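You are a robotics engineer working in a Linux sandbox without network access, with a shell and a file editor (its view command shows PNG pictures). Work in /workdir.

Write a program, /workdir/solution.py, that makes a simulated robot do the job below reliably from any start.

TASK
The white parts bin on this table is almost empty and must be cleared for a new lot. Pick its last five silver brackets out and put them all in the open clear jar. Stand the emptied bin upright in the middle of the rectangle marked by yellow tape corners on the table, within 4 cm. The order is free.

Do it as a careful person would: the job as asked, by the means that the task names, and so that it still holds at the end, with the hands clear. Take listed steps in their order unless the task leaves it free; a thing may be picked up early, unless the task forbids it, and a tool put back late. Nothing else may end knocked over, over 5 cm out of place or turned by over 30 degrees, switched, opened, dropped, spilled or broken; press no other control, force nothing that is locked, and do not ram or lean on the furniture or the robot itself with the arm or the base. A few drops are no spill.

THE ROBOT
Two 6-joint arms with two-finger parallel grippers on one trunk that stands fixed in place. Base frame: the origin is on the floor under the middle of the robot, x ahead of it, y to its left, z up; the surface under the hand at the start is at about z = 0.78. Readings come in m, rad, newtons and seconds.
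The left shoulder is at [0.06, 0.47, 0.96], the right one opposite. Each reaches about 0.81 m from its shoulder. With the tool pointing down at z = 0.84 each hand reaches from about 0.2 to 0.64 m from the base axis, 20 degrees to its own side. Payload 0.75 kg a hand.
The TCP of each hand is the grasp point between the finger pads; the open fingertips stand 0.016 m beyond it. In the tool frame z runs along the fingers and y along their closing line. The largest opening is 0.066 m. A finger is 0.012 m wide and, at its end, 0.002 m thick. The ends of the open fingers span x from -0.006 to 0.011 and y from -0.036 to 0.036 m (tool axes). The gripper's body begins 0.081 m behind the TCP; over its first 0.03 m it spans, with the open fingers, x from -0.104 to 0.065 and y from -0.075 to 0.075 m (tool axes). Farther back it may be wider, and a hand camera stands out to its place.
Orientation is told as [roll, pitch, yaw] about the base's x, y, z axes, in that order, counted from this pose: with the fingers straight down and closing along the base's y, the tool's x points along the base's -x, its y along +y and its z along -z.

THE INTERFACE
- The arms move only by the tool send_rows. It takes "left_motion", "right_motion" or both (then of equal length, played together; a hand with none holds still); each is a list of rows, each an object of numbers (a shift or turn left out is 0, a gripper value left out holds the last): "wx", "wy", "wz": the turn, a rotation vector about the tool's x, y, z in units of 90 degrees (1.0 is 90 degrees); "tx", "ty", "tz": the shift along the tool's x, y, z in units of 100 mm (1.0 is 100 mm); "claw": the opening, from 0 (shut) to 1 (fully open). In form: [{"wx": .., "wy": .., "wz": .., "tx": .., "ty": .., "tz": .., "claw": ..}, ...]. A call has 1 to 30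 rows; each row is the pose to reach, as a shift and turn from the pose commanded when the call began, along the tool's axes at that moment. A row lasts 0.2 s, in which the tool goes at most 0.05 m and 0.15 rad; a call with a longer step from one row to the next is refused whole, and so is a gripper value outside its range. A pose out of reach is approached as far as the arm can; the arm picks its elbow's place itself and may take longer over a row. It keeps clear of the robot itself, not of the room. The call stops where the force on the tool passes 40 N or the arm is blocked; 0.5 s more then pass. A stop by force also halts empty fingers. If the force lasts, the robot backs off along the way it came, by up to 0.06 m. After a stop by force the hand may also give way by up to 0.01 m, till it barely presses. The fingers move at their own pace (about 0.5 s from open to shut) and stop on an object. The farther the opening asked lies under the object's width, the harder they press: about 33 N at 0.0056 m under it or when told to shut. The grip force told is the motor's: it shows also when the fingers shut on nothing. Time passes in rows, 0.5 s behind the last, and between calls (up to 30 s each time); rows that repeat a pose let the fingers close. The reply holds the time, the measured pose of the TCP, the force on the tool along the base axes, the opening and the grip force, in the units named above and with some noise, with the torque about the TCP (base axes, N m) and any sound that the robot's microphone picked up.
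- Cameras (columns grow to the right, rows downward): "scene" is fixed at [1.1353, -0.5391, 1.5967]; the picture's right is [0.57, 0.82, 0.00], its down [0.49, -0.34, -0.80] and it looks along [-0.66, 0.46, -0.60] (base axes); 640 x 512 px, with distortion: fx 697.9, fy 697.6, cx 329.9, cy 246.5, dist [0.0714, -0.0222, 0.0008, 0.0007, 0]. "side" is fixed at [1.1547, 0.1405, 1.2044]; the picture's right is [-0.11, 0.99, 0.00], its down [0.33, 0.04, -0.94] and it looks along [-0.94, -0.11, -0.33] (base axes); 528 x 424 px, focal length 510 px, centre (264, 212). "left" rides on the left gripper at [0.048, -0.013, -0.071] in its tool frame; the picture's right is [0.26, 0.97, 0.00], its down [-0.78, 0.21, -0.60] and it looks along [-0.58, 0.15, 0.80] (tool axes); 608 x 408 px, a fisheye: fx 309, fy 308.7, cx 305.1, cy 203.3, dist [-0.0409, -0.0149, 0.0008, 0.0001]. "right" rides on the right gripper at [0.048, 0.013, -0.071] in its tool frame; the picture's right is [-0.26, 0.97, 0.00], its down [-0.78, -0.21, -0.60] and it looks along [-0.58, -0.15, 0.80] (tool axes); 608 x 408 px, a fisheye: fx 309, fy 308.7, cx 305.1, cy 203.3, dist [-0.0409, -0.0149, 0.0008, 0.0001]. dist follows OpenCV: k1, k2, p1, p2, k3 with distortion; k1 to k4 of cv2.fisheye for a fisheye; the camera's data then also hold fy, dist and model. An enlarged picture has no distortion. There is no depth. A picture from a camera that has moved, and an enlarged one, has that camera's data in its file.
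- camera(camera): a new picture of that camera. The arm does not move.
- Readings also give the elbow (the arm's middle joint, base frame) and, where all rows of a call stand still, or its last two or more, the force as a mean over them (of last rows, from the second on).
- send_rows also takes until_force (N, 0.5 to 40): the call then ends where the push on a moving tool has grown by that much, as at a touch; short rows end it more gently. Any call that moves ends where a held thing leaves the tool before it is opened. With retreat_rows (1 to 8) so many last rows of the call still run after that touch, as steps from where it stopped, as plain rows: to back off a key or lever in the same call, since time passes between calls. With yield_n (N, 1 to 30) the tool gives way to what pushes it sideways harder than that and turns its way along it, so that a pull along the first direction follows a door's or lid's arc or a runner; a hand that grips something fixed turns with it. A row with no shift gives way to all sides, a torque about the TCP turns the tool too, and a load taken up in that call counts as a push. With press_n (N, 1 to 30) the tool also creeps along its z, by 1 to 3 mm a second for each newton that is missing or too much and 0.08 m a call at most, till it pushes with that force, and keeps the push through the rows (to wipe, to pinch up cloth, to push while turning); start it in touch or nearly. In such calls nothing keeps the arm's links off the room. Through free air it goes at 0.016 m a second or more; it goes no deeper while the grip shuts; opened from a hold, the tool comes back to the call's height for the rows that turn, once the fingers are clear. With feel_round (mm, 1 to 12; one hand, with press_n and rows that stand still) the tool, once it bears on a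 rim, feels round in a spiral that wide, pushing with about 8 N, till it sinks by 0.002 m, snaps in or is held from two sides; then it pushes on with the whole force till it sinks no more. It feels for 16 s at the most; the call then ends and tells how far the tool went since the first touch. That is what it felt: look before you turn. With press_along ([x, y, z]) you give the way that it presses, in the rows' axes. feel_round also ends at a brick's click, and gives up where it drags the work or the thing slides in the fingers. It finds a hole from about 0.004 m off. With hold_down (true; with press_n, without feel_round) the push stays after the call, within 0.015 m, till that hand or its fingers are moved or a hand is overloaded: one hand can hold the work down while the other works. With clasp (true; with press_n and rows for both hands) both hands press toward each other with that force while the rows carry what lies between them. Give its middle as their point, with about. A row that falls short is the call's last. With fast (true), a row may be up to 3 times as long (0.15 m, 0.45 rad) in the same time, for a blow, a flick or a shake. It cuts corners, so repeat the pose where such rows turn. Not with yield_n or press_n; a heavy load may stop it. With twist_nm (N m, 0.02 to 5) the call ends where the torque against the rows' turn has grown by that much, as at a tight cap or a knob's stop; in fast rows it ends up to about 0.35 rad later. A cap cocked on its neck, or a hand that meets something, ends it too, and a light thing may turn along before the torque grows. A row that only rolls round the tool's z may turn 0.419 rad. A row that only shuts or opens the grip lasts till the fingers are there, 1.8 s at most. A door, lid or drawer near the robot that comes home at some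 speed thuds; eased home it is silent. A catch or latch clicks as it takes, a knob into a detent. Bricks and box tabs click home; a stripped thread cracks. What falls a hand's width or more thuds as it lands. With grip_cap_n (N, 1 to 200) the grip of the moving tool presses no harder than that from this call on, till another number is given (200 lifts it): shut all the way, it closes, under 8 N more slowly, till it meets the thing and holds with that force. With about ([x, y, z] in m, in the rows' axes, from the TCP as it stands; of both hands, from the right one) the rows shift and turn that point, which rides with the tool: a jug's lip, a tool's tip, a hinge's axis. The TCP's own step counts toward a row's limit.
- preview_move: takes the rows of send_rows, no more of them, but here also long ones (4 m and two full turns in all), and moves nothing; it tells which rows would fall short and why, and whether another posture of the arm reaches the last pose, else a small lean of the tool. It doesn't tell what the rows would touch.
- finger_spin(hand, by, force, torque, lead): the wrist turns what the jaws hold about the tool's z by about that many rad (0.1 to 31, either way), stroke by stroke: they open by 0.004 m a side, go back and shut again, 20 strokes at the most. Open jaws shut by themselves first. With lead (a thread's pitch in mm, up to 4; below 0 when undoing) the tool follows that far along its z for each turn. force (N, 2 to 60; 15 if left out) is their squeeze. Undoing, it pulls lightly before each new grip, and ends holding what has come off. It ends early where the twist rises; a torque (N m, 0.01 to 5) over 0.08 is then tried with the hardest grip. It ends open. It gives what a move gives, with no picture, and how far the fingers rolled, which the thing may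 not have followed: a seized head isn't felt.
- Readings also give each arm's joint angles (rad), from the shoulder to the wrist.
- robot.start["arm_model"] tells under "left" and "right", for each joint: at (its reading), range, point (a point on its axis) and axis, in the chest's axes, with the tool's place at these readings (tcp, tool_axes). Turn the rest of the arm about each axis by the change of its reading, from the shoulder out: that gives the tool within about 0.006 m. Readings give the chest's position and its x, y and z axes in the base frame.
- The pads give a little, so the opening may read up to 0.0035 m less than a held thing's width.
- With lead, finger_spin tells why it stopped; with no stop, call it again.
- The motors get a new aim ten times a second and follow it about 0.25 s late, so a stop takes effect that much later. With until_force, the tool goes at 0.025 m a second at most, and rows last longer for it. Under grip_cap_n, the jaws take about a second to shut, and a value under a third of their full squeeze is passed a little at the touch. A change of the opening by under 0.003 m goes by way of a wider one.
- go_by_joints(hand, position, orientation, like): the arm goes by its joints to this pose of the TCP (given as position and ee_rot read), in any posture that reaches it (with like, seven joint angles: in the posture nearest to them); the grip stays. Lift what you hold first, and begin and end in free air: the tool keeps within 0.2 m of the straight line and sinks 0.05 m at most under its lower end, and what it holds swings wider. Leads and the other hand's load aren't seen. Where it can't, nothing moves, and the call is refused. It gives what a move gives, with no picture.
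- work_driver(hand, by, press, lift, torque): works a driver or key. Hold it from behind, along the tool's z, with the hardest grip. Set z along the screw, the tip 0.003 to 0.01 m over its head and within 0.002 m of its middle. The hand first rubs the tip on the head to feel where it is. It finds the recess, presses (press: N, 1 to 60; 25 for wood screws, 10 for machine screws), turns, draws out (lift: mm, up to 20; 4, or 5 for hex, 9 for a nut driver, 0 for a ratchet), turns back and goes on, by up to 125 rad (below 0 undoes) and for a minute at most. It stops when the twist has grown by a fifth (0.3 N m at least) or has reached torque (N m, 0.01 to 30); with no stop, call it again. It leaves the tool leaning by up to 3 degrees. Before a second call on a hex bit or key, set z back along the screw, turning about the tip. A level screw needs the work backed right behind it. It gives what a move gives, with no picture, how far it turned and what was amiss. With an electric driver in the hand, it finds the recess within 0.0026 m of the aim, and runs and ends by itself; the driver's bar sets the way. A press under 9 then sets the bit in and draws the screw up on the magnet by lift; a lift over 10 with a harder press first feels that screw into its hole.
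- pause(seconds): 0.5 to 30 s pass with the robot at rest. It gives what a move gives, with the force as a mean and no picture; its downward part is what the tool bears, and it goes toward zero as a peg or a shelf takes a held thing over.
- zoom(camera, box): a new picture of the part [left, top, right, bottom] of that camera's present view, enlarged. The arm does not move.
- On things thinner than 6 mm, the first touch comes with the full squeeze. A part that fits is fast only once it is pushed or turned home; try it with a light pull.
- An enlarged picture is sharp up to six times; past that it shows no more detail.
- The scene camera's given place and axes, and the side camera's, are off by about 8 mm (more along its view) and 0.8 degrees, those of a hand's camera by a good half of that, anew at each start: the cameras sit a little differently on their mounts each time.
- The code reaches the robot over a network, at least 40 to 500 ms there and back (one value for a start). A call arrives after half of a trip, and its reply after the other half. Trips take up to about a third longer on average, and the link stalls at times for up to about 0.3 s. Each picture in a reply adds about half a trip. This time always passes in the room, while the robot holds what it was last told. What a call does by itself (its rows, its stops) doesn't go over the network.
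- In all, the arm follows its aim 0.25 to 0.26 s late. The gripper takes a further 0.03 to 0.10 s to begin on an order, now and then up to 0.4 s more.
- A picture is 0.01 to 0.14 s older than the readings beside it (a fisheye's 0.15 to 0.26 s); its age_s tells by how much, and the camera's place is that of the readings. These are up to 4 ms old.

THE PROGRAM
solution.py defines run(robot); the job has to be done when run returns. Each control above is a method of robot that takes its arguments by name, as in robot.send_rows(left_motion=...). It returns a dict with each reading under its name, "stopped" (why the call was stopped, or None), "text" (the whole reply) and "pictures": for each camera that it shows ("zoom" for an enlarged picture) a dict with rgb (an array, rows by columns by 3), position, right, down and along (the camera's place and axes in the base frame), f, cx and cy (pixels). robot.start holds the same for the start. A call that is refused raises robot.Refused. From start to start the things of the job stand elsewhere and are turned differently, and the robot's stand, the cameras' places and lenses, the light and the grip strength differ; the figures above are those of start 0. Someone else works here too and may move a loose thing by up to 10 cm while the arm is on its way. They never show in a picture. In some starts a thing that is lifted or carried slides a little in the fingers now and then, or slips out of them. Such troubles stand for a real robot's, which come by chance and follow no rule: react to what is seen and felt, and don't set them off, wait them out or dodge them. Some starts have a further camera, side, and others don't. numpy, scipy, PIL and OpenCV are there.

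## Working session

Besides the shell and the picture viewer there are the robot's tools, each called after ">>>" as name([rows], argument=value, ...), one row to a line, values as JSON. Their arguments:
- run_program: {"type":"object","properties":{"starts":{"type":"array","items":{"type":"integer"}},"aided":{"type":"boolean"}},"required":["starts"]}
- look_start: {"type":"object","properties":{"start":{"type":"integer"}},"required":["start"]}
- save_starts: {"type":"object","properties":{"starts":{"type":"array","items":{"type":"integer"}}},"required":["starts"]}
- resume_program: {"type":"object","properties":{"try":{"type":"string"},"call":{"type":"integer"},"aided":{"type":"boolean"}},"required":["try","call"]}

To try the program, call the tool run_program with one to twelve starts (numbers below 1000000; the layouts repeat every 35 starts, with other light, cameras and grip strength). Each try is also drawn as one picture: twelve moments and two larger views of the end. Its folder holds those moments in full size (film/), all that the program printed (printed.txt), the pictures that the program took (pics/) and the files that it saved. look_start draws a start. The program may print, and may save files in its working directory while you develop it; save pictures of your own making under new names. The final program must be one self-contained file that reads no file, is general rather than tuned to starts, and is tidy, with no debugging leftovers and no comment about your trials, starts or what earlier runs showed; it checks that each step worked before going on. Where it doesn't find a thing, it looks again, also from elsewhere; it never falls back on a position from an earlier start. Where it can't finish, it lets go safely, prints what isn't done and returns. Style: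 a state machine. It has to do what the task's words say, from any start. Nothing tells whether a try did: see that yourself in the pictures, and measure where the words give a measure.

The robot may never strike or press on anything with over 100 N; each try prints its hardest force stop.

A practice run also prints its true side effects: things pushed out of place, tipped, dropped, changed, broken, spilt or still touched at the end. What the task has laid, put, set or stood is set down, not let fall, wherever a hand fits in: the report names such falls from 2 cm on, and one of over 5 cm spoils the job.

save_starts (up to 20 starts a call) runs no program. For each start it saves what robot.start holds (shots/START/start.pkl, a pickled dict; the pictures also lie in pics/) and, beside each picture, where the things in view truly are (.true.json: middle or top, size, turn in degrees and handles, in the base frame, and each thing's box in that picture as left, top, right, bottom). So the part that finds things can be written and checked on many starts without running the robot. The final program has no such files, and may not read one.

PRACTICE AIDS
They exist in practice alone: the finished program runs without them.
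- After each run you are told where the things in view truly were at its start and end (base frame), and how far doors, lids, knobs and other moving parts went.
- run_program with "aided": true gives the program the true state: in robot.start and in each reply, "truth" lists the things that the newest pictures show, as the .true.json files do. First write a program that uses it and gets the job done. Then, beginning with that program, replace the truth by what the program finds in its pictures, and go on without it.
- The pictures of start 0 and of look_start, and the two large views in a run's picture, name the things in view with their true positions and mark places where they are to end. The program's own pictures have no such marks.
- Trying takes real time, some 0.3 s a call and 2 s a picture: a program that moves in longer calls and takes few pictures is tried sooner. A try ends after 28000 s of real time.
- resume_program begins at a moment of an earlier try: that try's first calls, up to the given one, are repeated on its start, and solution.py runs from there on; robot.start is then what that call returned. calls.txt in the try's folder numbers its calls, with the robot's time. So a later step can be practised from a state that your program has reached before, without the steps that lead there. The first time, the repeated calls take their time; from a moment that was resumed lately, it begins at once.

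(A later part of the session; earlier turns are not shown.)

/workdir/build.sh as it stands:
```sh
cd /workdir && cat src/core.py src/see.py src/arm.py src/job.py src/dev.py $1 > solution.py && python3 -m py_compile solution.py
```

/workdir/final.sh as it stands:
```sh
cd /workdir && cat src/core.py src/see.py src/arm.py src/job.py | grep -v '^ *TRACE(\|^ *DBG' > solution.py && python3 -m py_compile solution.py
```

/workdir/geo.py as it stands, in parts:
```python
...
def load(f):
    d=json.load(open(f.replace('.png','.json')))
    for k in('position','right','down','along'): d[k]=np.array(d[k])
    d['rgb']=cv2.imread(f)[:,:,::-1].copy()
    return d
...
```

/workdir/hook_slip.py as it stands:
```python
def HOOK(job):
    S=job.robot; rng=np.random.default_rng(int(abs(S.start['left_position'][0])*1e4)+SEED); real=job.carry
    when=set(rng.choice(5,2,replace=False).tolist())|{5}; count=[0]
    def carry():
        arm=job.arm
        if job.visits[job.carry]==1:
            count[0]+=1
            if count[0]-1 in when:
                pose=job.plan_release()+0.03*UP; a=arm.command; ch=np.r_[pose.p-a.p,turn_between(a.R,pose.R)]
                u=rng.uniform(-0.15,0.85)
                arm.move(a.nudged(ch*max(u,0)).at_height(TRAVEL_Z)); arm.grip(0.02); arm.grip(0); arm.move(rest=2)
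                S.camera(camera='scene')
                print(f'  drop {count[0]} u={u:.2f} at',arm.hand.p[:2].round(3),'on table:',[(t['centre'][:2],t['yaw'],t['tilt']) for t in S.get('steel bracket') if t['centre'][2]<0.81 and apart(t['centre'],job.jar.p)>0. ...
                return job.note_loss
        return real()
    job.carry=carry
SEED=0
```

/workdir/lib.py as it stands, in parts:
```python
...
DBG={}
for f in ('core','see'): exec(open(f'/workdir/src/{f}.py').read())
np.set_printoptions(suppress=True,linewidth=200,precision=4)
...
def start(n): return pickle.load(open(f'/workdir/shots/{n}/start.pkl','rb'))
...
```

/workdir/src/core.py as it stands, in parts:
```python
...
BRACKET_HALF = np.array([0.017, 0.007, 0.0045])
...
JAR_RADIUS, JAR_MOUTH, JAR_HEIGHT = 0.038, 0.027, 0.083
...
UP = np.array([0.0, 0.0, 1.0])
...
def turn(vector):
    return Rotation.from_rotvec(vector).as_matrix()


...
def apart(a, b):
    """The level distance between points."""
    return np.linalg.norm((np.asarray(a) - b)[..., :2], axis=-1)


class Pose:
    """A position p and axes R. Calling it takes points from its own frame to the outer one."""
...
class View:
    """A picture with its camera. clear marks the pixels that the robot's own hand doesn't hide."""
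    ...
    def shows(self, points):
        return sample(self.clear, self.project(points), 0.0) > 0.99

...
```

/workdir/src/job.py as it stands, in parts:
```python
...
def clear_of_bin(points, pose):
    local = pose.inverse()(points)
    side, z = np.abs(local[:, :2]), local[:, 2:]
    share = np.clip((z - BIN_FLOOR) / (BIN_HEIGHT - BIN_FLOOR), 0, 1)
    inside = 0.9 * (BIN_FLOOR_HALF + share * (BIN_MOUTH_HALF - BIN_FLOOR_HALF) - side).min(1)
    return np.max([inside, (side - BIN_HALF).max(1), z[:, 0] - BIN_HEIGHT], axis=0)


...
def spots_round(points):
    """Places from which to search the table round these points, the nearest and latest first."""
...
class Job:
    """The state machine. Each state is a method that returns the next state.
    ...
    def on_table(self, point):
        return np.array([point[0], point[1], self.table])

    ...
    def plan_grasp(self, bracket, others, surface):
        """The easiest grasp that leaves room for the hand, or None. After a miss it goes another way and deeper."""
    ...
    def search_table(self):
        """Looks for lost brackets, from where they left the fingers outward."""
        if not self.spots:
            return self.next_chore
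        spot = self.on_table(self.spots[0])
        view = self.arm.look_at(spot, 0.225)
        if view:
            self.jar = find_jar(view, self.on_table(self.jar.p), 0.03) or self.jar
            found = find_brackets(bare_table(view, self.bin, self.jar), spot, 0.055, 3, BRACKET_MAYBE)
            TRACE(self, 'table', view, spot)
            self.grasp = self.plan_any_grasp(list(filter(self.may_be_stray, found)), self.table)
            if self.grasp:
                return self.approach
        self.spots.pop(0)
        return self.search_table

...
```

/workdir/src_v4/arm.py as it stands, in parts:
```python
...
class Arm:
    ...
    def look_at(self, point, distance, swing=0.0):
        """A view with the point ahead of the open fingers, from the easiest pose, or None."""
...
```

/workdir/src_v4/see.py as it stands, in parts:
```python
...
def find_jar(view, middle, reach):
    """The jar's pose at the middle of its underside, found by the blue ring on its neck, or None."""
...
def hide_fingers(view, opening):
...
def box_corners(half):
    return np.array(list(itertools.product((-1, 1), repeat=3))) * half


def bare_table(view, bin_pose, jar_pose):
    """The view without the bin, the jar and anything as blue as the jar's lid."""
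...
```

```bash
cd /workdir && python3 - <<'E'
import re
for s,(bx,by) in {1:(0.454,-0.082),3:(0.443,-0.083),22:(0.45,-0.017)}.items():
    print('==',s)
    last=''
    for l in open(f'runs/033_start{s}/trace.txt'):
        if re.match(r'\d+ ',l): last=l.strip()[:90]
        if l.strip().startswith('table'):
            for sc,x,y,yaw in re.findall(r'\(([\d.\-]+), \[([\d.\-]+), ([\d.\-]+)\], (-?\d+)',l):
                if abs(float(x)-bx)<0.02 and abs(float(y)-by)<0.02: print(last,'|',sc,x,y,yaw)
E
```

```text
== 1
141 search_table t 213.7 left hand [0.326  0.072  0.9132] w 0.0657 g 0.0 F 18 | 0.19 0.4515 -0.0733 -180
411 search_table t 657.7 right hand [0.3206 0.0724 0.9054] w 0.0662 g 0.0 F 6 | 0.23 0.4543 -0.0826 -172
529 search_table t 853.1 left hand [ 0.4081 -0.0448  0.9202] w 0.0183 g 0.0 F 8 | 0.14 0.4436 -0.0782 -128
561 search_table t 899.7 left hand [0.3814 0.0605 0.9214] w 0.0654 g 0.0 F 10 | 0.15 0.4429 -0.084 158
569 search_table t 915.3 left hand [0.3258 0.0727 0.9106] w 0.0654 g 0.1 F 18 | 0.23 0.4543 -0.0789 0
762 search_table t 1232.6 right hand [0.3223 0.0051 0.9146] w 0.0659 g 0.1 F 8 | 0.25 0.4522 -0.0789 -180
770 search_table t 1246.0 right hand [0.319  0.0701 0.9058] w 0.0659 g 0.0 F 9 | 0.23 0.4536 -0.0812 -172
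== 3
157 search_table t 253.5 left hand [0.3823 0.0299 0.9104] w 0.0657 g 0.0 F 9 | 0.2 0.4559 -0.0833 -45
170 search_table t 279.4 left hand [0.3348 0.1089 0.9005] w 0.0657 g 0.1 F 19 | 0.35 0.4477 -0.0791 135
232 search_table t 407.3 right hand [0.3237 0.0414 0.9034] w 0.066 g 0.0 F 9 | 0.25 0.447 -0.0777 135
255 search_table t 462.1 right hand [0.3338 0.0938 0.9041] w 0.0659 g 0.0 F 10 | 0.22 0.4582 -0.0933 128
468 search_table t 848.5 left hand [0.3825 0.0312 0.9042] w 0.0657 g 0.1 F 7 | 0.2 0.4461 -0.0707 -22
534 search_table t 980.0 right hand [0.3239 0.0417 0.9054] w 0.0656 g 0.0 F 9 | 0.25 0.4463 -0.0777 128
== 22
149 search_table t 188.9 left hand [0.388 0.136 0.989] w 0.0653 g 0.2 F 24 | 0.21 0.4389 -0.0023 150
153 search_table t 195.4 left hand [0.4188 0.1237 0.8947] w 0.0653 g 0.0 F 15 | 0.23 0.4516 -0.0117 135
180 search_table t 237.2 left hand [0.49   0.1965 0.9123] w 0.0653 g 0.1 F 7 | 0.29 0.4526 -0.011 135
285 search_table t 406.3 right hand [ 0.3482 -0.0724  0.9038] w 0.0661 g 0.0 F 25 | 0.23 0.4661 -0.0313 -38
366 search_table t 537.1 left hand [0.4192 0.1236 0.8937] w 0.0661 g 0.0 F 21 | 0.27 0.4516 -0.0138 135
386 search_table t 567.8 left hand [0.4971 0.1353 0.9069] w 0.0661 g 0.1 F 8 | 0.46 0.4511 -0.0152 135
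393 search_table t 580.5 left hand [0.4913 0.1964 0.9096] w 0.0661 g 0.1 F 9 | 0.28 0.4519 -0.0131 135
468 search_table t 702.0 right hand [ 0.3483 -0.0732  0.9045] w 0.0656 g 0.2 F 24 | 0.25 0.4654 -0.032 -38
```

```bash
cd /workdir && cat > t18.py <<'E'
import pickle,sys,time
DBG={}
def TRACE(*a): pass
src=''.join(open(f'src/{f}.py').read() for f in('core','see','arm','job'))
for a,b in eval(sys.argv[1]): 
    assert a in src,a; src=src.replace(a,b)
exec(src)
class R: start=pickle.load(open('shots/3/start.pkl','rb'))
job=Job(R); job.bin=Pose([0.42,0.05,0.78],turn(-np.pi/2*UP)); job.jar=Pose([0.40,-0.09,0.78])
arms=[job.arm,job.idle]
rng=np.random.default_rng(0); cases=[]
while len(cases)<120:
    r=rng.uniform(0.044,0.075); a=rng.uniform(0,2*np.pi); P=Pose(job.jar.p+[r*np.cos(a),r*np.sin(a),0.0045],turn(rng.uniform(0,np.pi)*UP))
    pts=P(np.mgrid[-0.017:0.017:9j,-0.007:0.007:3j,0:0:1j].reshape(3,-1).T)
    if apart(pts,job.jar.p).min()>JAR_RADIUS and clear_of_bin(pts,job.bin).min()>0: cases.append((r,a,P))
def one(c):
    ok=[]
    for arm in arms:
        job.arm=arm; ok.append(bool(job.plan_grasp(c[2],[],0.78)))
    return ok
import multiprocessing as mp
t=time.time()
with mp.Pool(4) as p: res=np.array(p.map(one,cases))
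print('any',res.any(1).mean().round(2),'left',res[:,0].mean().round(2),'right',res[:,1].mean().round(2),'t',round(time.time()-t))
r=np.array([c[0] for c in cases]); a=np.degrees([c[1] for c in cases])
for lo,hi in((0.044,0.053),(0.053,0.062),(0.062,0.075)):
    print(lo,hi,[f"{res[m].any(1).sum()}/{m.sum()}" for k in range(4) for m in [(r>=lo)&(r<hi)&(np.abs((a-90*k+180)%360-180)<45)]],'(ahead,left,near,right)')
E
nproc; export OMP_NUM_THREADS=1 OPENBLAS_NUM_THREADS=1; python3 t18.py "[]"; python3 t18.py "[('(0, 0.1, -0.15, 0.2, 0.3, 0.45, 0.6)','(0, 0.1, -0.15, 0.2, 0.3, -0.3, 0.45, -0.45, 0.6)'),('(0, -0.005, 0.005)','(0, -0.005, 0.005, -0.01, 0.01)')]"
```

```text
2
any 0.82 left 0.35 right 0.82 t 29
0.044 0.053 ['1/1', '0/0', '5/5', '1/1'] (ahead,left,near,right)
0.053 0.062 ['10/12', '0/10', '13/13', '9/9'] (ahead,left,near,right)
0.062 0.075 ['10/13', '5/12', '25/25', '19/19'] (ahead,left,near,right)
any 0.82 left 0.39 right 0.82 t 37
0.044 0.053 ['1/1', '0/0', '5/5', '1/1'] (ahead,left,near,right)
0.053 0.062 ['10/12', '0/10', '13/13', '9/9'] (ahead,left,near,right)
0.062 0.075 ['10/13', '5/12', '25/25', '19/19'] (ahead,left,near,right)
```

```bash
cd /workdir && cat > t19.py <<'E'
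import pickle,sys,time
DBG={}
def TRACE(*a): pass
src=''.join(open(f'src/{f}.py').read() for f in('core','see','arm','job'))
exec(src)
class R: start=pickle.load(open('shots/3/start.pkl','rb'))
job=Job(R); job.jar=Pose([0.40,-0.09,0.78]); arms=[job.arm,job.idle]
bins=[Pose([0.42,0.05,0.78],turn(-np.pi/2*UP)),Pose([0.56,0.02,0.78],turn(-np.pi/2*UP))]
rng=np.random.default_rng(0); cases=[]
while len(cases)<150:
    r=rng.uniform(0.044,0.07); a=rng.uniform(0,2*np.pi); P=Pose(job.jar.p+[r*np.cos(a),r*np.sin(a),0.0045],turn(rng.uniform(0,np.pi)*UP))
    pts=P(np.mgrid[-0.017:0.017:9j,-0.007:0.007:3j,0:0:1j].reshape(3,-1).T)
    if apart(pts,job.jar.p).min()>JAR_RADIUS and clear_of_bin(pts,bins[0]).min()>0: cases.append((r,a,P))
import os
if os.path.exists('v/g.pkl'): G=pickle.load(open('v/g.pkl','rb'))
else:
    G=np.zeros((2,2,len(cases)),bool)
    for b in range(2):
        for k in range(2):
            job.bin,job.arm=bins[b],arms[k]; G[b,k]=[bool(job.plan_grasp(c[2],[],0.78)) for c in cases]
    pickle.dump(G,open('v/g.pkl','wb'))
def fake(arm,spot,swing):
    def travel(p,o=None): arm.at=p; return True
    def look():
        v=View(R.start['pictures'][arm.side]); v.rgb[:]=100; v.hand=arm.at; v.pose=arm.at@arm.mount; hide_fingers(v,0.066); return v
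    arm.travel,arm.look=travel,look
    return arm.look_at(spot,0.225,swing)
a=np.degrees([c[1] for c in cases]); sect=[np.abs((a-90*k+180)%360-180)<45 for k in range(4)]
def show(n,x): print(n,[f'{x[m].sum()}/{m.sum()}' for m in sect])
show('graspable',G.any((0,1)))
spots=spots_round([bins[0].p,np.array([0.41,-0.03,0.92])]); print(len(spots))
def seen(swing,near):
    V=np.zeros(G.shape,bool); n=0
    for k,arm in enumerate(arms):
        for s in spots:
            s=job.on_table(s)
            if apart(s,job.jar.p)>near: continue
            v=fake(arm,s,-swing*arm.outward)
            if not v: continue
            n+=1
            for b in range(2):
                w=bare_table(v,bins[b],job.jar)
                V[b,k]|=[np.abs(c[2].p-s)[:2].max()<0.055 and w.shows(c[2](box_corners(BRACKET_HALF*[1,1,0.5])*0.9)).mean()>0.85 for c in cases]
    return V,n
V0,n=seen(0,1); show(f'swing0 n={n} seen',V0.any((0,1))); show('  seen+grasp',(V0&G).any((0,1)))
for sw in(0.8,1.2,1.5,1.9,-0.8):
    V,n=seen(sw,0.11); V|=V0; show(f'+swing{sw} n={n} seen',V.any((0,1))); show('  seen+grasp',(V&G).any((0,1)))
E
export OMP_NUM_THREADS=1 OPENBLAS_NUM_THREADS=1; time python3 t19.py
```

```text
graspable ['25/29', '32/32', '54/54', '35/35']
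18
swing0 n=27 seen ['20/29', '32/32', '54/54', '28/35']
  seen+grasp ['17/29', '32/32', '54/54', '28/35']
+swing0.8 n=12 seen ['29/29', '32/32', '54/54', '35/35']
  seen+grasp ['25/29', '32/32', '54/54', '35/35']
+swing1.2 n=10 seen ['29/29', '32/32', '54/54', '35/35']
  seen+grasp ['25/29', '32/32', '54/54', '35/35']
+swing1.5 n=10 seen ['28/29', '32/32', '54/54', '35/35']
  seen+grasp ['25/29', '32/32', '54/54', '35/35']
+swing1.9 n=7 seen ['29/29', '32/32', '54/54', '35/35']
  seen+grasp ['25/29', '32/32', '54/54', '35/35']
+swing-0.8 n=10 seen ['20/29', '32/32', '54/54', '34/35']
  seen+grasp ['17/29', '32/32', '54/54', '34/35']
real	1m44.049s
user	1m43.650s
sys	0m0.212s
```

```bash
cd /workdir && python3 - <<'E'
p='src/job.py'; s=open(p).read()
old='''        view = self.arm.look_at(spot, 0.225)
        if view:
            self.jar = find_jar(view'''
new='''        swings = (0, -0.8 * self.arm.outward) if apart(spot, self.jar.p) < 0.11 else (0,)
        for view in filter(None, (self.arm.look_at(spot, 0.225, swing) for swing in swings)):
            self.jar = find_jar(view'''
assert old in s; s=s.replace(old,new)
s=s.replace('''"""Looks for lost brackets, from where they left the fingers outward."""''','''"""Looks for lost brackets, from where they left the fingers outward, and near the jar from two sides."""''')
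open(p,'w').write(s)
E
sh build.sh hook_slip.py
```

```text
(no output)
```

>>> run_program(starts=[1,2,3,16,22,9,10,13], aided=true)

```text
start 1: the program ran to its end; ended at 555 s after 355 calls; force stops 0; side effects: none; picture: runs/034_start1/film.png
truly, at the start (base frame, m): steel bracket middle [0.398, 0.05, 0.824], turned 0.0 degrees; sample jar middle [0.394, -0.101, 0.821], turned -115.0 degrees; steel bracket middle [0.398, 0.077, 0.824], turned 0.0 degrees; steel bracket middle [0.398, 0.023, 0.824], turned 0.0 degrees; steel bracket middle [0.442, 0.068, 0.824], turned 0.0 degrees; steel bracket middle [0.442, 0.032, 0.824], turned 0.0 degrees; white parts bin middle [0.42, 0.05, 0.813], turned -90.0 degrees; yellow tape marks top [0.578, -0.03, 0.78], turned -90.0 degrees; jar lid middle [0.4, -0.2, 0.787], turned -90.0 degrees; rusty bracket middle [0.65, 0.265, 0.784], turned -127.0 degrees
truly, at the end (base frame, m): steel bracket middle [0.397, -0.108, 0.788], turned -57.0 degrees; sample jar middle [0.389, -0.101, 0.821], turned -114.0 degrees; steel bracket middle [0.372, -0.101, 0.789], turned 91.0 degrees; steel bracket middle [0.39, -0.104, 0.795], turned -64.0 degrees; steel bracket middle [0.397, -0.105, 0.79], turned -57.0 degrees; steel bracket middle [0.4, -0.084, 0.79], turned 139.0 degrees; white parts bin middle [0.556, -0.034, 0.813], turned -90.0 degrees; jar lid middle [0.4, -0.2, 0.787], turned -90.0 degrees
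truly, parts that move: lamp button slides from 0 (shut) to 2 (open) mm: -0 at the start, -0 to -0 on the way, -0 at the end; lamp head turns from -30 (shut) to 45 (open) degrees: 45 at the start, 45 to 45 on the way, 45 at the end; left cupboard right door turns from 0 (shut) to 100 (open) degrees: 0 at the start, 0 to 0 on the way, 0 at the end
  drop 1 u=0.50 at [ 0.397 -0.013] on table: [] in jar 0 counted 0
  MOVED 76 release tcp [ 0.387 -0.099  0.872] jar [0.39, -0.102, 0.821] -113/0 d4
  drop 4 u=0.62 at [ 0.394 -0.054] on table: [([0.43, -0.056], -75.0, 24)] in jar 2 counted 2
  MOVED 104 pick tcp [0.429 0.048 0.85 ] bracket [0.424, 0.05, 0.824] -180/180 d11
  !! 104 pick tcp [0.429 0.048 0.85 ] ['stopped in row 4 (left hand): the held thing left the tool; the commanded pose is now the measured one']
  drop 6 u=0.50 at [ 0.411 -0.034] on table: [([0.426, -0.059], -74.0, 24), ([0.473, -0.041], 103.0, 24)] in jar 3 counted 3
visits next_chore:5 prepare:4 survey:4 choose_bracket:13 approach:10 pick:10 carry:8 note_loss:4 release:5 note_miss:1 search_table:40 plan_push:3 push:2 finish:1

start 2: the program ran to its end; ended at 591 s after 422 calls; force stops 0; side effects: none; picture: runs/034_start2/film.png
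truly, at the start (base frame, m): steel bracket middle [0.398, 0.05, 0.824], turned 0.0 degrees; sample jar middle [0.405, -0.076, 0.821], turned -100.0 degrees; steel bracket middle [0.398, 0.077, 0.824], turned 0.0 degrees; steel bracket middle [0.398, 0.023, 0.824], turned 0.0 degrees; steel bracket middle [0.442, 0.068, 0.824], turned 0.0 degrees; steel bracket middle [0.442, 0.032, 0.824], turned 0.0 degrees; white parts bin middle [0.42, 0.05, 0.813], turned -90.0 degrees; yellow tape marks top [0.578, -0.03, 0.78], turned -90.0 degrees; jar lid middle [0.4, -0.2, 0.787], turned -90.0 degrees; rusty bracket middle [0.65, 0.265, 0.784], turned -127.0 degrees
truly, at the end (base frame, m): steel bracket middle [0.427, -0.07, 0.8], turned 88.0 degrees; sample jar middle [0.405, -0.076, 0.821], turned -100.0 degrees; steel bracket middle [0.409, -0.096, 0.788], turned -165.0 degrees; steel bracket middle [0.41, -0.079, 0.791], turned -17.0 degrees; steel bracket middle [0.416, -0.065, 0.793], turned -102.0 degrees; steel bracket middle [0.393, -0.09, 0.792], turned -40.0 degrees; white parts bin middle [0.569, -0.036, 0.813], turned -92.0 degrees; yellow tape marks top [0.578, -0.03, 0.78], turned -90.0 degrees; jar lid middle [0.4, -0.2, 0.787], turned -90.0 degrees
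truly, parts that move: lamp button slides from 0 (shut) to 2 (open) mm: -0 at the start, -0 to -0 on the way, -0 at the end; lamp head turns from -30 (shut) to 45 (open) degrees: 45 at the start, 45 to 45 on the way, 45 at the end; left cupboard right door turns from 0 (shut) to 100 (open) degrees: 0 at the start, 0 to 0 on the way, 0 at the end; index button slides from 0 (shut) to 3 (open) mm: -0 at the start, -0 to -0 on the way, -0 at the end
  MOVED 21 pick tcp [0.402 0.082 0.839] bracket [0.443, 0.065, 0.824] 1/0 d3
  drop 2 u=-0.09 at [0.393 0.058] on table: [] in jar 1 counted 1
  drop 4 u=0.13 at [0.434 0.056] on table: [] in jar 2 counted 2
  drop 6 u=0.78 at [ 0.409 -0.045] on table: [] in jar 4 counted 3
visits next_chore:6 prepare:5 survey:5 choose_bracket:12 approach:8 pick:8 carry:7 release:4 note_loss:3 note_miss:1 search_table:68 plan_push:4 push:3 finish:1
Not done: only 4 of 5 brackets are known to be in the jar.

start 3: the program ran to its end; ended at 564 s after 325 calls; force stops 1, the hardest at 40 N; side effects: none; picture: runs/034_start3/film.png
truly, at the start (base frame, m): steel bracket middle [0.398, 0.05, 0.824], turned 0.0 degrees; sample jar middle [0.395, -0.095, 0.821], turned 76.0 degrees; steel bracket middle [0.398, 0.077, 0.824], turned 0.0 degrees; steel bracket middle [0.398, 0.023, 0.824], turned 0.0 degrees; steel bracket middle [0.442, 0.068, 0.824], turned 0.0 degrees; steel bracket middle [0.442, 0.032, 0.824], turned 0.0 degrees; white parts bin middle [0.42, 0.05, 0.813], turned -90.0 degrees; yellow tape marks top [0.578, -0.03, 0.78], turned -90.0 degrees; jar lid middle [0.4, -0.2, 0.787], turned -90.0 degrees; rusty bracket middle [0.65, 0.265, 0.784], turned -127.0 degrees
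truly, at the end (base frame, m): sample jar middle [0.393, -0.096, 0.821], turned 76.0 degrees; steel bracket middle [0.383, -0.105, 0.788], turned 20.0 degrees; steel bracket middle [0.393, -0.104, 0.79], turned -68.0 degrees; steel bracket middle [0.394, -0.081, 0.79], turned 98.0 degrees; white parts bin middle [0.56, -0.031, 0.813], turned -90.0 degrees; yellow tape marks top [0.578, -0.03, 0.78], turned -90.0 degrees; jar lid middle [0.4, -0.2, 0.787], turned -90.0 degrees
truly, parts that move: lamp button slides from 0 (shut) to 2 (open) mm: -0 at the start, -0 to -0 on the way, -0 at the end; left cupboard right door turns from 0 (shut) to 100 (open) degrees: 0 at the start, 0 to 0 on the way, 0 at the end; index button slides from 0 (shut) to 3 (open) mm: -0 at the start, -0 to -0 on the way, -0 at the end
  MOVED 21 pick tcp [0.404 0.08  0.836] bracket [0.399, 0.047, 0.824] 1/0 d3; bracket [0.4, 0.019, 0.824] 1/0 d4; bin [0.421, 0.047, 0.813] -89/0 d3
  drop 4 u=0.49 at [ 0.426 -0.011] on table: [] in jar 3 counted 3
  drop 5 u=0.38 at [ 0.427 -0.015] on table: [([0.452, -0.071], 106.0, 13)] in jar 3 counted 3
  drop 6 u=0.12 at [0.416 0.008] on table: [([0.452, -0.071], 106.0, 13)] in jar 3 counted 3
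  !! 258 pick tcp [ 0.458 -0.066  0.802] ['stopped in row 1 (right hand): the force on the tool passed its limit at 40 N (the readings are from after the']
  MOVED 259 pick tcp [ 0.456 -0.066  0.926] jar [0.393, -0.096, 0.821] 76/0 d3
  MOVED 260 choose_bracket tcp [0.391 0.004 0.936] bracket [0.455, -0.073, 0.784] 115/0 d70
  !! 260 choose_bracket tcp [0.391 0.004 0.936] ['heard: thud']
visits next_chore:4 prepare:3 survey:3 choose_bracket:11 approach:9 pick:9 carry:8 release:5 note_loss:4 search_table:28 plan_push:3 push:2 finish:1

start 16: the program ran to its end; ended at 515 s after 324 calls; force stops 0; side effects: none; picture: runs/034_start16/film.png
truly, at the start (base frame, m): steel bracket middle [0.408, 0.067, 0.824], turned -2.0 degrees; sample jar middle [0.406, -0.08, 0.821], turned 109.0 degrees; steel bracket middle [0.409, 0.094, 0.824], turned -2.0 degrees; steel bracket middle [0.407, 0.04, 0.824], turned -2.0 degrees; steel bracket middle [0.453, 0.083, 0.824], turned -2.0 degrees; steel bracket middle [0.451, 0.047, 0.824], turned -2.0 degrees; white parts bin middle [0.43, 0.066, 0.813], turned -92.0 degrees; yellow tape marks top [0.578, -0.03, 0.78], turned -90.0 degrees; jar lid middle [0.4, -0.2, 0.787], turned -90.0 degrees; rusty bracket middle [0.65, 0.265, 0.784], turned -127.0 degrees
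truly, at the end (base frame, m): steel bracket middle [0.401, -0.086, 0.79], turned -72.0 degrees; sample jar middle [0.396, -0.082, 0.821], turned 107.0 degrees; steel bracket middle [0.401, -0.092, 0.788], turned -75.0 degrees; steel bracket middle [0.379, -0.066, 0.792], turned -122.0 degrees; steel bracket middle [0.385, -0.084, 0.79], turned -125.0 degrees; steel bracket middle [0.41, -0.072, 0.789], turned -25.0 degrees; white parts bin middle [0.567, -0.039, 0.813], turned -92.0 degrees; yellow tape marks top [0.578, -0.03, 0.78], turned -90.0 degrees; jar lid middle [0.4, -0.2, 0.787], turned -90.0 degrees
truly, parts that move: index button slides from 0 (shut) to 3 (open) mm: -0 at the start, -0 to -0 on the way, -0 at the end; lamp button slides from 0 (shut) to 2 (open) mm: -0 at the start, -0 to -0 on the way, -0 at the end; left cupboard right door turns from 0 (shut) to 100 (open) degrees: 0 at the start, 0 to 0 on the way, 0 at the end
  MOVED 54 release tcp [ 0.398 -0.081  0.873] jar [0.401, -0.081, 0.821] 111/0 d3
  drop 4 u=0.33 at [ 0.434 -0.   ] on table: [([0.462, -0.127], 71.0, 0)] in jar 3 counted 3
  drop 5 u=0.69 at [ 0.414 -0.035] on table: [([0.467, -0.079], 23.0, 24), ([0.462, -0.127], 71.0, 0)] in jar 3 counted 3
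  drop 6 u=-0.00 at [ 0.463 -0.131] on table: [([0.467, -0.079], 23.0, 24), ([0.442, -0.117], 63.0, 180)] in jar 3 counted 3
  MOVED 239 release tcp [ 0.402 -0.082  0.865] jar [0.404, -0.082, 0.821] 108/0 d3
  MOVED 242 release tcp [ 0.4   -0.084  0.865] jar [0.401, -0.082, 0.821] 107/0 d3
  MOVED 266 pick tcp [ 0.462 -0.081  0.928] jar [0.397, -0.082, 0.821] 107/0 d4
visits next_chore:4 prepare:3 survey:3 choose_bracket:10 approach:9 pick:9 carry:8 release:5 note_loss:3 search_table:26 note_miss:1 plan_push:4 push:3 finish:1

start 22: the program ran to its end; ended at 527 s after 371 calls; force stops 2, the hardest at 40 N; side effects: none; picture: runs/034_start22/film.png
truly, at the start (base frame, m): steel bracket middle [0.398, 0.1, 0.824], turned 0.0 degrees; sample jar middle [0.401, -0.034, 0.821], turned 32.0 degrees; steel bracket middle [0.398, 0.127, 0.824], turned 0.0 degrees; steel bracket middle [0.398, 0.073, 0.824], turned 0.0 degrees; steel bracket middle [0.442, 0.118, 0.824], turned 0.0 degrees; steel bracket middle [0.442, 0.082, 0.824], turned 0.0 degrees; white parts bin middle [0.42, 0.1, 0.813], turned -90.0 degrees; yellow tape marks top [0.578, 0.02, 0.78], turned -90.0 degrees; jar lid middle [0.4, -0.15, 0.787], turned -90.0 degrees; rusty bracket middle [0.65, 0.315, 0.784], turned -127.0 degrees; pocket tray middle [0.582, 0.48, 0.784], turned -90.0 degrees
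truly, at the end (base frame, m): steel bracket middle [0.415, -0.027, 0.792], turned 138.0 degrees; sample jar middle [0.401, -0.042, 0.821], turned 30.0 degrees; steel bracket middle [0.391, -0.031, 0.789], turned -57.0 degrees; steel bracket middle [0.408, -0.06, 0.789], turned -154.0 degrees; steel bracket middle [0.411, -0.047, 0.793], turned -61.0 degrees; steel bracket middle [0.411, -0.049, 0.791], turned -65.0 degrees; white parts bin middle [0.569, 0.015, 0.813], turned -92.0 degrees; yellow tape marks top [0.578, 0.02, 0.78], turned -90.0 degrees; jar lid middle [0.4, -0.15, 0.787], turned -90.0 degrees
truly, parts that move: lamp button slides from 0 (shut) to 2 (open) mm: -0 at the start, -0 to -0 on the way, -0 at the end; lamp head turns from -30 (shut) to 45 (open) degrees: 45 at the start, 45 to 45 on the way, 45 at the end; left cupboard right door turns from 0 (shut) to 100 (open) degrees: 0 at the start, 0 to 0 on the way, 0 at the end; index button slides from 0 (shut) to 3 (open) mm: -0 at the start, -0 to -0 on the way, -0 at the end
  drop 2 u=0.72 at [0.402 0.011] on table: [([0.398, 0.015], -5.0, 24)] in jar 1 counted 1
  MOVED 56 pick tcp [0.403 0.075 0.836] bracket [0.442, 0.112, 0.824] 1/0 d3; bin [0.42, 0.093, 0.813] -89/0 d3
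  drop 5 u=0.05 at [0.438 0.112] on table: [([0.398, 0.015], -5.0, 24)] in jar 3 counted 3
  drop 6 u=0.47 at [0.421 0.046] on table: [([0.398, 0.015], -5.0, 24)] in jar 3 counted 3
  MOVED 128 pick tcp [0.399 0.124 0.927] bin [0.419, 0.095, 0.813] -89/0 d3
  MOVED 331 pick tcp [0.402 0.016 0.805] jar [0.4, -0.038, 0.821] 32/0 d3
  !! 331 pick tcp [0.402 0.016 0.805] ['stopped in row 1 (left hand): the force on the tool passed its limit at 40 N (the readings are from after the ']
  MOVED 333 note_miss tcp [0.398 0.023 0.814] bracket [0.397, 0.009, 0.784] -4/0 d5
  !! 344 pick tcp [0.398 0.011 0.798] ['stopped in row 1 (left hand): the force on the tool passed its limit at 40 N (the readings are from after the ']
  MOVED 357 pick tcp [0.395 0.011 0.798] jar [0.401, -0.042, 0.821] 30/0 d3
visits next_chore:5 prepare:4 survey:4 choose_bracket:11 approach:10 pick:10 carry:8 release:5 note_loss:3 search_table:39 plan_push:4 push:3 note_miss:2 finish:1

start 9: the program ran to its end; ended at 254 s after 198 calls; force stops 0; side effects: none; picture: runs/034_start9/film.png
truly, at the start (base frame, m): steel bracket middle [0.398, 0.05, 0.824], turned 0.0 degrees; sample jar middle [0.401, -0.095, 0.821], turned 134.0 degrees; steel bracket middle [0.398, 0.077, 0.824], turned 0.0 degrees; steel bracket middle [0.398, 0.023, 0.824], turned 0.0 degrees; steel bracket middle [0.442, 0.068, 0.824], turned 0.0 degrees; steel bracket middle [0.442, 0.032, 0.824], turned 0.0 degrees; white parts bin middle [0.42, 0.05, 0.813], turned -90.0 degrees; yellow tape marks top [0.578, -0.03, 0.78], turned -90.0 degrees; jar lid middle [0.4, -0.2, 0.787], turned -90.0 degrees; rusty bracket middle [0.65, 0.265, 0.784], turned -127.0 degrees; pocket tray middle [0.582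, 0.43, 0.784], turned -90.0 degrees; black bracket middle [0.705, 0.315, 0.784], turned -65.0 degrees
truly, at the end (base frame, m): sample jar middle [0.401, -0.095, 0.821], turned 134.0 degrees; steel bracket middle [0.405, -0.075, 0.788], turned 168.0 degrees; steel bracket middle [0.4, -0.098, 0.79], turned -55.0 degrees; steel bracket middle [0.41, -0.114, 0.798], turned -59.0 degrees; white parts bin middle [0.561, -0.032, 0.813], turned -88.0 degrees; yellow tape marks top [0.578, -0.03, 0.78], turned -90.0 degrees; jar lid middle [0.4, -0.2, 0.787], turned -90.0 degrees
truly, parts that move: lamp button slides from 0 (shut) to 2 (open) mm: -0 at the start, -0 to -0 on the way, -0 at the end; left cupboard right door turns from 0 (shut) to 100 (open) degrees: 0 at the start, 0 to 0 on the way, 0 at the end
  drop 2 u=0.31 at [0.399 0.003] on table: [] in jar 1 counted 1
  drop 4 u=0.17 at [0.409 0.006] on table: [] in jar 2 counted 2
  drop 6 u=-0.09 at [0.42  0.073] on table: [] in jar 3 counted 3
visits next_chore:3 prepare:2 survey:2 choose_bracket:9 approach:8 pick:8 carry:8 release:5 note_loss:3 plan_push:3 push:2 finish:1

start 10: the program ran to its end; ended at 1116 s after 786 calls; force stops 1, the hardest at 40 N; side effects: none; picture: runs/034_start10/film.png
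truly, at the start (base frame, m): steel bracket middle [0.398, 0.1, 0.824], turned 0.0 degrees; sample jar middle [0.407, -0.032, 0.821], turned 103.0 degrees; steel bracket middle [0.398, 0.127, 0.824], turned 0.0 degrees; steel bracket middle [0.398, 0.073, 0.824], turned 0.0 degrees; steel bracket middle [0.442, 0.118, 0.824], turned 0.0 degrees; steel bracket middle [0.442, 0.082, 0.824], turned 0.0 degrees; white parts bin middle [0.42, 0.1, 0.813], turned -90.0 degrees; yellow tape marks top [0.578, 0.02, 0.78], turned -90.0 degrees; jar lid middle [0.4, -0.15, 0.787], turned -90.0 degrees
truly, at the end (base frame, m): steel bracket middle [0.407, -0.039, 0.789], turned -51.0 degrees; sample jar middle [0.404, -0.03, 0.821], turned 103.0 degrees; steel bracket middle [0.42, -0.027, 0.789], turned 127.0 degrees; steel bracket middle [0.416, -0.044, 0.795], turned -48.0 degrees; steel bracket middle [0.454, -0.034, 0.784], turned 112.0 degrees; steel bracket middle [0.398, -0.019, 0.789], turned -58.0 degrees; white parts bin middle [0.568, 0.022, 0.813], turned -88.0 degrees; yellow tape marks top [0.578, 0.02, 0.78], turned -90.0 degrees; jar lid middle [0.4, -0.15, 0.787], turned -90.0 degrees
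truly, parts that move: lamp button slides from 0 (shut) to 2 (open) mm: -0 at the start, -0 to -0 on the way, -0 at the end; lamp head turns from -30 (shut) to 45 (open) degrees: 45 at the start, 45 to 45 on the way, 45 at the end; left cupboard right door turns from 0 (shut) to 100 (open) degrees: 0 at the start, 0 to 0 on the way, 0 at the end; index button slides from 0 (shut) to 3 (open) mm: -0 at the start, -0 to -0 on the way, -0 at the end
  drop 3 u=0.65 at [0.417 0.021] on table: [([0.52, 0.019], -154.0, 156)] in jar 2 counted 2
  drop 5 u=0.39 at [0.4   0.065] on table: [([0.52, 0.019], -154.0, 156)] in jar 3 counted 3
  drop 6 u=0.44 at [0.422 0.025] on table: [([0.476, 0.002], -180.0, 90), ([0.52, 0.019], -154.0, 156)] in jar 3 counted 3
  MOVED 295 pick tcp [ 0.494 -0.015  0.797] bracket [0.481, 0.015, 0.787] 180/90 d14
  !! 296 pick tcp [ 0.488 -0.012  0.8  ] ['stopped in row 1 (right hand): the force on the tool passed its limit at 40 N (the readings are from after the']
  !! 491 pick tcp [0.441 0.014 0.801] ["left hand out of reach, approached as far as the arm can: row 1 (row 1: the arm can't take that pose from this"]
  MOVED 613 pick tcp [ 0.517 -0.065  0.925] bracket [0.522, -0.054, 0.9] -173/94 d113
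  MOVED 614 choose_bracket tcp [ 0.508 -0.047  0.927] bracket [0.442, -0.059, 0.785] 53/24 d25
  !! 614 choose_bracket tcp [ 0.508 -0.047  0.927] ['heard: thud']
  MOVED 647 pick tcp [ 0.444 -0.059  0.803] jar [0.405, -0.03, 0.821] 103/0 d4
  MOVED 648 pick tcp [ 0.439 -0.062  0.82 ] bracket [0.454, -0.036, 0.785] 108/24 d18
  !! 648 pick tcp [ 0.439 -0.062  0.82 ] ['stopped in row 4 (right hand): the held thing left the tool; the commanded pose is now the measured one']
  MOVED 734 pick tcp [ 0.462 -0.039  0.814] bin [0.568, 0.022, 0.813] -88/0 d4
  MOVED 737 note_miss tcp [ 0.459 -0.044  0.835] bracket [0.455, -0.039, 0.784] 107/0 d3
visits next_chore:6 prepare:5 survey:5 choose_bracket:13 approach:18 pick:13 carry:7 release:4 note_loss:5 search_table:163 note_miss:9 plan_push:3 push:2 finish:1
Not done: only 4 of 5 brackets are known to be in the jar.

start 13: the program ran to its end; ended at 948 s after 610 calls; force stops 0; side effects: none; picture: runs/034_start13/film.png
truly, at the start (base frame, m): steel bracket middle [0.398, 0.05, 0.824], turned 0.0 degrees; sample jar middle [0.402, -0.083, 0.821], turned 4.0 degrees; steel bracket middle [0.398, 0.077, 0.824], turned 0.0 degrees; steel bracket middle [0.398, 0.023, 0.824], turned 0.0 degrees; steel bracket middle [0.442, 0.068, 0.824], turned 0.0 degrees; steel bracket middle [0.442, 0.032, 0.824], turned 0.0 degrees; white parts bin middle [0.42, 0.05, 0.813], turned -90.0 degrees; yellow tape marks top [0.578, -0.03, 0.78], turned -90.0 degrees; jar lid middle [0.4, -0.2, 0.787], turned -90.0 degrees; rusty bracket middle [0.65, 0.265, 0.784], turned -127.0 degrees
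truly, at the end (base frame, m): steel bracket middle [0.487, -0.084, 0.785], turned -53.0 degrees; sample jar middle [0.396, -0.071, 0.821], turned 3.0 degrees; steel bracket middle [0.387, -0.087, 0.789], turned 139.0 degrees; steel bracket middle [0.391, -0.059, 0.789], turned -72.0 degrees; steel bracket middle [0.417, -0.069, 0.788], turned -78.0 degrees; steel bracket middle [0.404, -0.083, 0.789], turned -72.0 degrees; white parts bin middle [0.562, -0.029, 0.813], turned -89.0 degrees; jar lid middle [0.4, -0.2, 0.787], turned -90.0 degrees
truly, parts that move: index button slides from 0 (shut) to 3 (open) mm: -0 at the start, -0 to -0 on the way, -0 at the end; lamp button slides from 0 (shut) to 2 (open) mm: -0 at the start, -0 to -0 on the way, -0 at the end; lamp head turns from -30 (shut) to 45 (open) degrees: 45 at the start, 45 to 45 on the way, 45 at the end; left cupboard right door turns from 0 (shut) to 100 (open) degrees: 0 at the start, 0 to 0 on the way, 0 at the end
  drop 1 u=0.54 at [ 0.404 -0.008] on table: [] in jar 0 counted 0
  drop 2 u=0.78 at [ 0.406 -0.056] on table: [([0.483, -0.085], -47.0, 0)] in jar 0 counted 0
  drop 6 u=-0.14 at [0.443 0.068] on table: [([0.483, -0.085], -47.0, 0)] in jar 3 counted 3
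  MOVED 331 approach tcp [ 0.444 -0.122  0.842] jar [0.398, -0.076, 0.821] 2/0 d8
  MOVED 340 approach tcp [ 0.44  -0.117  0.842] jar [0.396, -0.073, 0.821] 1/0 d4
visits next_chore:6 prepare:5 survey:5 choose_bracket:11 approach:19 pick:15 carry:7 note_loss:3 release:4 search_table:120 note_miss:12 plan_push:3 push:2 finish:1
Not done: only 4 of 5 brackets are known to be in the jar.
```

```bash
cd /workdir && sh final.sh && md5sum solution.py && grep -n "grasp \[0\.4[6-9]" -A6 runs/034_start13/trace.txt | cut -c1-260 | head -120
```

```text
14b3d2b711b06ea3451114a28aa7dd33  solution.py
```

```bash
cd /workdir && grep -n "grasp \[" runs/034_start13/trace.txt | cut -c1-240; echo; grep -n "grasp \[" runs/034_start10/trace.txt | cut -c1-240
```

```text
8:   grasp [0.4021 0.0747 0.8225] misses 0 slant 0.0 axis [ 0.  0. -1.] opening 0.023 room [4.5, 57.6] true [([0.398, 0.077, 0.824], 0.0, 0)]
17:   grasp [0.4015 0.048  0.8216] misses 0 slant 0.0 axis [ 0.   -0.12 -0.99] opening 0.023 room [13.2, 63.6] true [([0.398, 0.05, 0.824], 0.0, 0)]
26:   grasp [0.4063 0.0206 0.8219] misses 0 slant 0.02 axis [ 0.2  -0.12 -0.97] opening 0.023 room [5.6, 46.5] true [([0.403, 0.023, 0.825], 0.0, 24)]
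40:   grasp [0.4455 0.0304 0.8216] misses 0 slant 0.02 axis [ 0.2  -0.12 -0.97] opening 0.023 room [14.4, 48.7] true [([0.442, 0.032, 0.824], 0.0, 0)]
54:   grasp [0.4516 0.073  0.8219] misses 0 slant -0.01 axis [ 0.12 -0.1  -0.99] opening 0.023 room [2.9, 57.0] true [([0.447, 0.075, 0.826], 85.0, 168), ([0.444, 0.067, 0.825], -2.0, 24)]
68:   grasp [0.4463 0.0643 0.8218] misses 0 slant 0.01 axis [ 0.1  -0.12 -0.99] opening 0.023 room [8.7, 59.9] true [([0.443, 0.066, 0.825], 2.0, 24)]
77:   grasp [0.4301 0.0224 0.822 ] misses 0 slant 0.0 axis [ 0.21 -0.21 -0.96] opening 0.023 room [7.6, 49.3] true [([0.427, 0.024, 0.824], -42.0, 180)]
182:   grasp [ 0.4872 -0.0806  0.7816] misses 0 slant 0.05 axis [ 0.03  0.31 -0.95] opening 0.023 room [43.9, 7.5] true [([0.483, -0.085, 0.784], -47.0, 0)]
190:   grasp [ 0.4921 -0.0771  0.7816] misses 1 slant -0.34 axis [-0.06  0.44 -0.89] opening 0.03 room [53.2, 12.7] true [([0.487, -0.083, 0.785], -47.0, 24)]
198:   grasp [ 0.4921 -0.0771  0.7816] misses 2 slant -0.8 axis [ 0.    0.3  -0.96] opening 0.043 room [46.1, 8.3] true [([0.487, -0.083, 0.785], -47.0, 24)]
206:   grasp [ 0.4914 -0.0771  0.7816] misses 3 slant 0.08 axis [-0.04  0.38 -0.93] opening 0.023 room [50.6, 11.5] true [([0.487, -0.083, 0.785], -47.0, 24)]
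225:   grasp [ 0.4417 -0.1179  0.7841] misses 0 slant -1.53 axis [-0.2   0.25 -0.95] opening 0.043 room [50.2, 10.1] true []
232:   grasp [ 0.4424 -0.1172  0.7841] misses 1 slant -0.17 axis [ 0.11  0.59 -0.8 ] opening 0.018 room [79.9, 6.2] true []
239:   grasp [ 0.4368 -0.1144  0.7841] misses 2 slant 0.34 axis [-0.05  0.44 -0.89] opening 0.025 room [62.3, 5.3] true []
375:   grasp [ 0.4163 -0.1074  0.783 ] misses 0 slant -1.57 axis [-0.11  0.27 -0.96] opening 0.043 room [27.3, 5.4] true []
381:   grasp [ 0.4191 -0.1067  0.783 ] misses 1 slant 1.57 axis [-0.15  0.26 -0.96] opening 0.043 room [21.0, 6.9] true []
387:   grasp [ 0.417  -0.1081  0.783 ] misses 2 slant -1.57 axis [-0.15  0.26 -0.96] opening 0.043 room [21.0, 5.2] true []
395:   grasp [ 0.4184 -0.1074  0.783 ] misses 3 slant -1.57 axis [-0.15  0.26 -0.96] opening 0.043 room [21.0, 6.1] true []
416:   grasp [ 0.4914 -0.0806  0.7805] misses 0 slant 1.56 axis [ 0.01  0.16 -0.99] opening 0.043 room [3.4, 3.1] true [([0.487, -0.084, 0.785], -53.0, 24)]

8:   grasp [0.4427 0.0825 0.8221] misses 0 slant 0.0 axis [ 0.1  0.  -1. ] opening 0.023 room [10.9, 47.7] true [([0.442, 0.082, 0.824], 0.0, 0)]
22:   grasp [0.3995 0.0727 0.8231] misses 0 slant 0.0 axis [ 0.  0. -1.] opening 0.023 room [5.1, 41.3] true [([0.398, 0.073, 0.824], 0.0, 0)]
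36:   grasp [0.4415 0.1183 0.8222] misses 0 slant 0.0 axis [ 0.  0. -1.] opening 0.023 room [11.0, 55.5] true [([0.442, 0.118, 0.824], 0.0, 0)]
45:   grasp [0.3991 0.0988 0.8227] misses 0 slant 0.0 axis [ 0.  0. -1.] opening 0.023 room [13.4, 56.0] true [([0.398, 0.099, 0.824], 0.0, 0)]
59:   grasp [0.3995 0.1254 0.8236] misses 0 slant 0.0 axis [ 0.  0. -1.] opening 0.023 room [4.2, 56.8] true [([0.398, 0.126, 0.824], 0.0, 0)]
68:   grasp [0.4416 0.0711 0.8245] misses 0 slant 0.0 axis [ 0.07 -0.09 -0.99] opening 0.018 room [5.1, 43.4] true [([0.44, 0.069, 0.827], -149.0, 90)]
204:   grasp [ 0.4951 -0.001   0.7857] misses 0 slant 1.49 axis [-0.02  0.57 -0.82] opening 0.043 room [38.8, 5.6] true [([0.476, 0.002, 0.787], -180.0, 90)]
211:   grasp [ 0.4958 -0.001   0.7857] misses 1 slant 1.49 axis [-0.02  0.57 -0.82] opening 0.043 room [38.8, 5.5] true [([0.476, 0.002, 0.787], -180.0, 90)]
309:   grasp [0.4839 0.0195 0.7898] misses 0 slant -0.34 axis [ 0.36 -0.27 -0.89] opening 0.025 room [5.1, 7.8] true [([0.481, 0.013, 0.787], 173.0, 90)]
348:   grasp [0.4418 0.0015 0.7837] misses 0 slant -0.4 axis [ 0.07 -0.56 -0.83] opening 0.025 room [7.8, 2.7] true []
354:   grasp [0.4369 0.0036 0.7837] misses 1 slant -0.86 axis [ 0.04 -0.45 -0.89] opening 0.036 room [12.2, 4.6] true []
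360:   grasp [0.4362 0.0043 0.7837] misses 2 slant 0.18 axis [-0.   -0.55 -0.84] opening 0.015 room [7.0, 3.7] true []
446:   grasp [ 0.5223 -0.0496  0.7848] misses 0 slant -1.51 axis [ 0.05  0.45 -0.89] opening 0.043 room [5.1, 18.3] true [([0.521, -0.053, 0.785], -179.0, 156)]
474:   grasp [ 0.4445 -0.0577  0.7846] misses 0 slant -1.53 axis [-0.13  0.29 -0.95] opening 0.043 room [15.3, 4.4] true [([0.425, -0.053, 0.802], 128.0, 109), ([0.442, -0.059, 0.785], 53.0, 24)]
536:   grasp [ 0.4621 -0.0531  0.7847] misses 0 slant 0.06 axis [-0.07  0.44 -0.89] opening 0.023 room [20.1, 5.6] true [([0.454, -0.036, 0.785], 108.0, 24)]
542:   grasp [ 0.4544 -0.0342  0.7847] misses 0 slant 0.46 axis [-0.23  0.38 -0.89] opening 0.027 room [3.8, 2.5] true [([0.454, -0.036, 0.785], 108.0, 24)]
551:   grasp [ 0.46   -0.058   0.7847] misses 1 slant 0.42 axis [-0.06  0.22 -0.97] opening 0.03 room [11.8, 7.7] true [([0.455, -0.039, 0.784], 107.0, 0)]
558:   grasp [ 0.4551 -0.0356  0.7847] misses 1 slant 0.48 axis [-0.27  0.51 -0.82] opening 0.03 room [6.0, 2.3] true [([0.455, -0.039, 0.784], 107.0, 0)]
```

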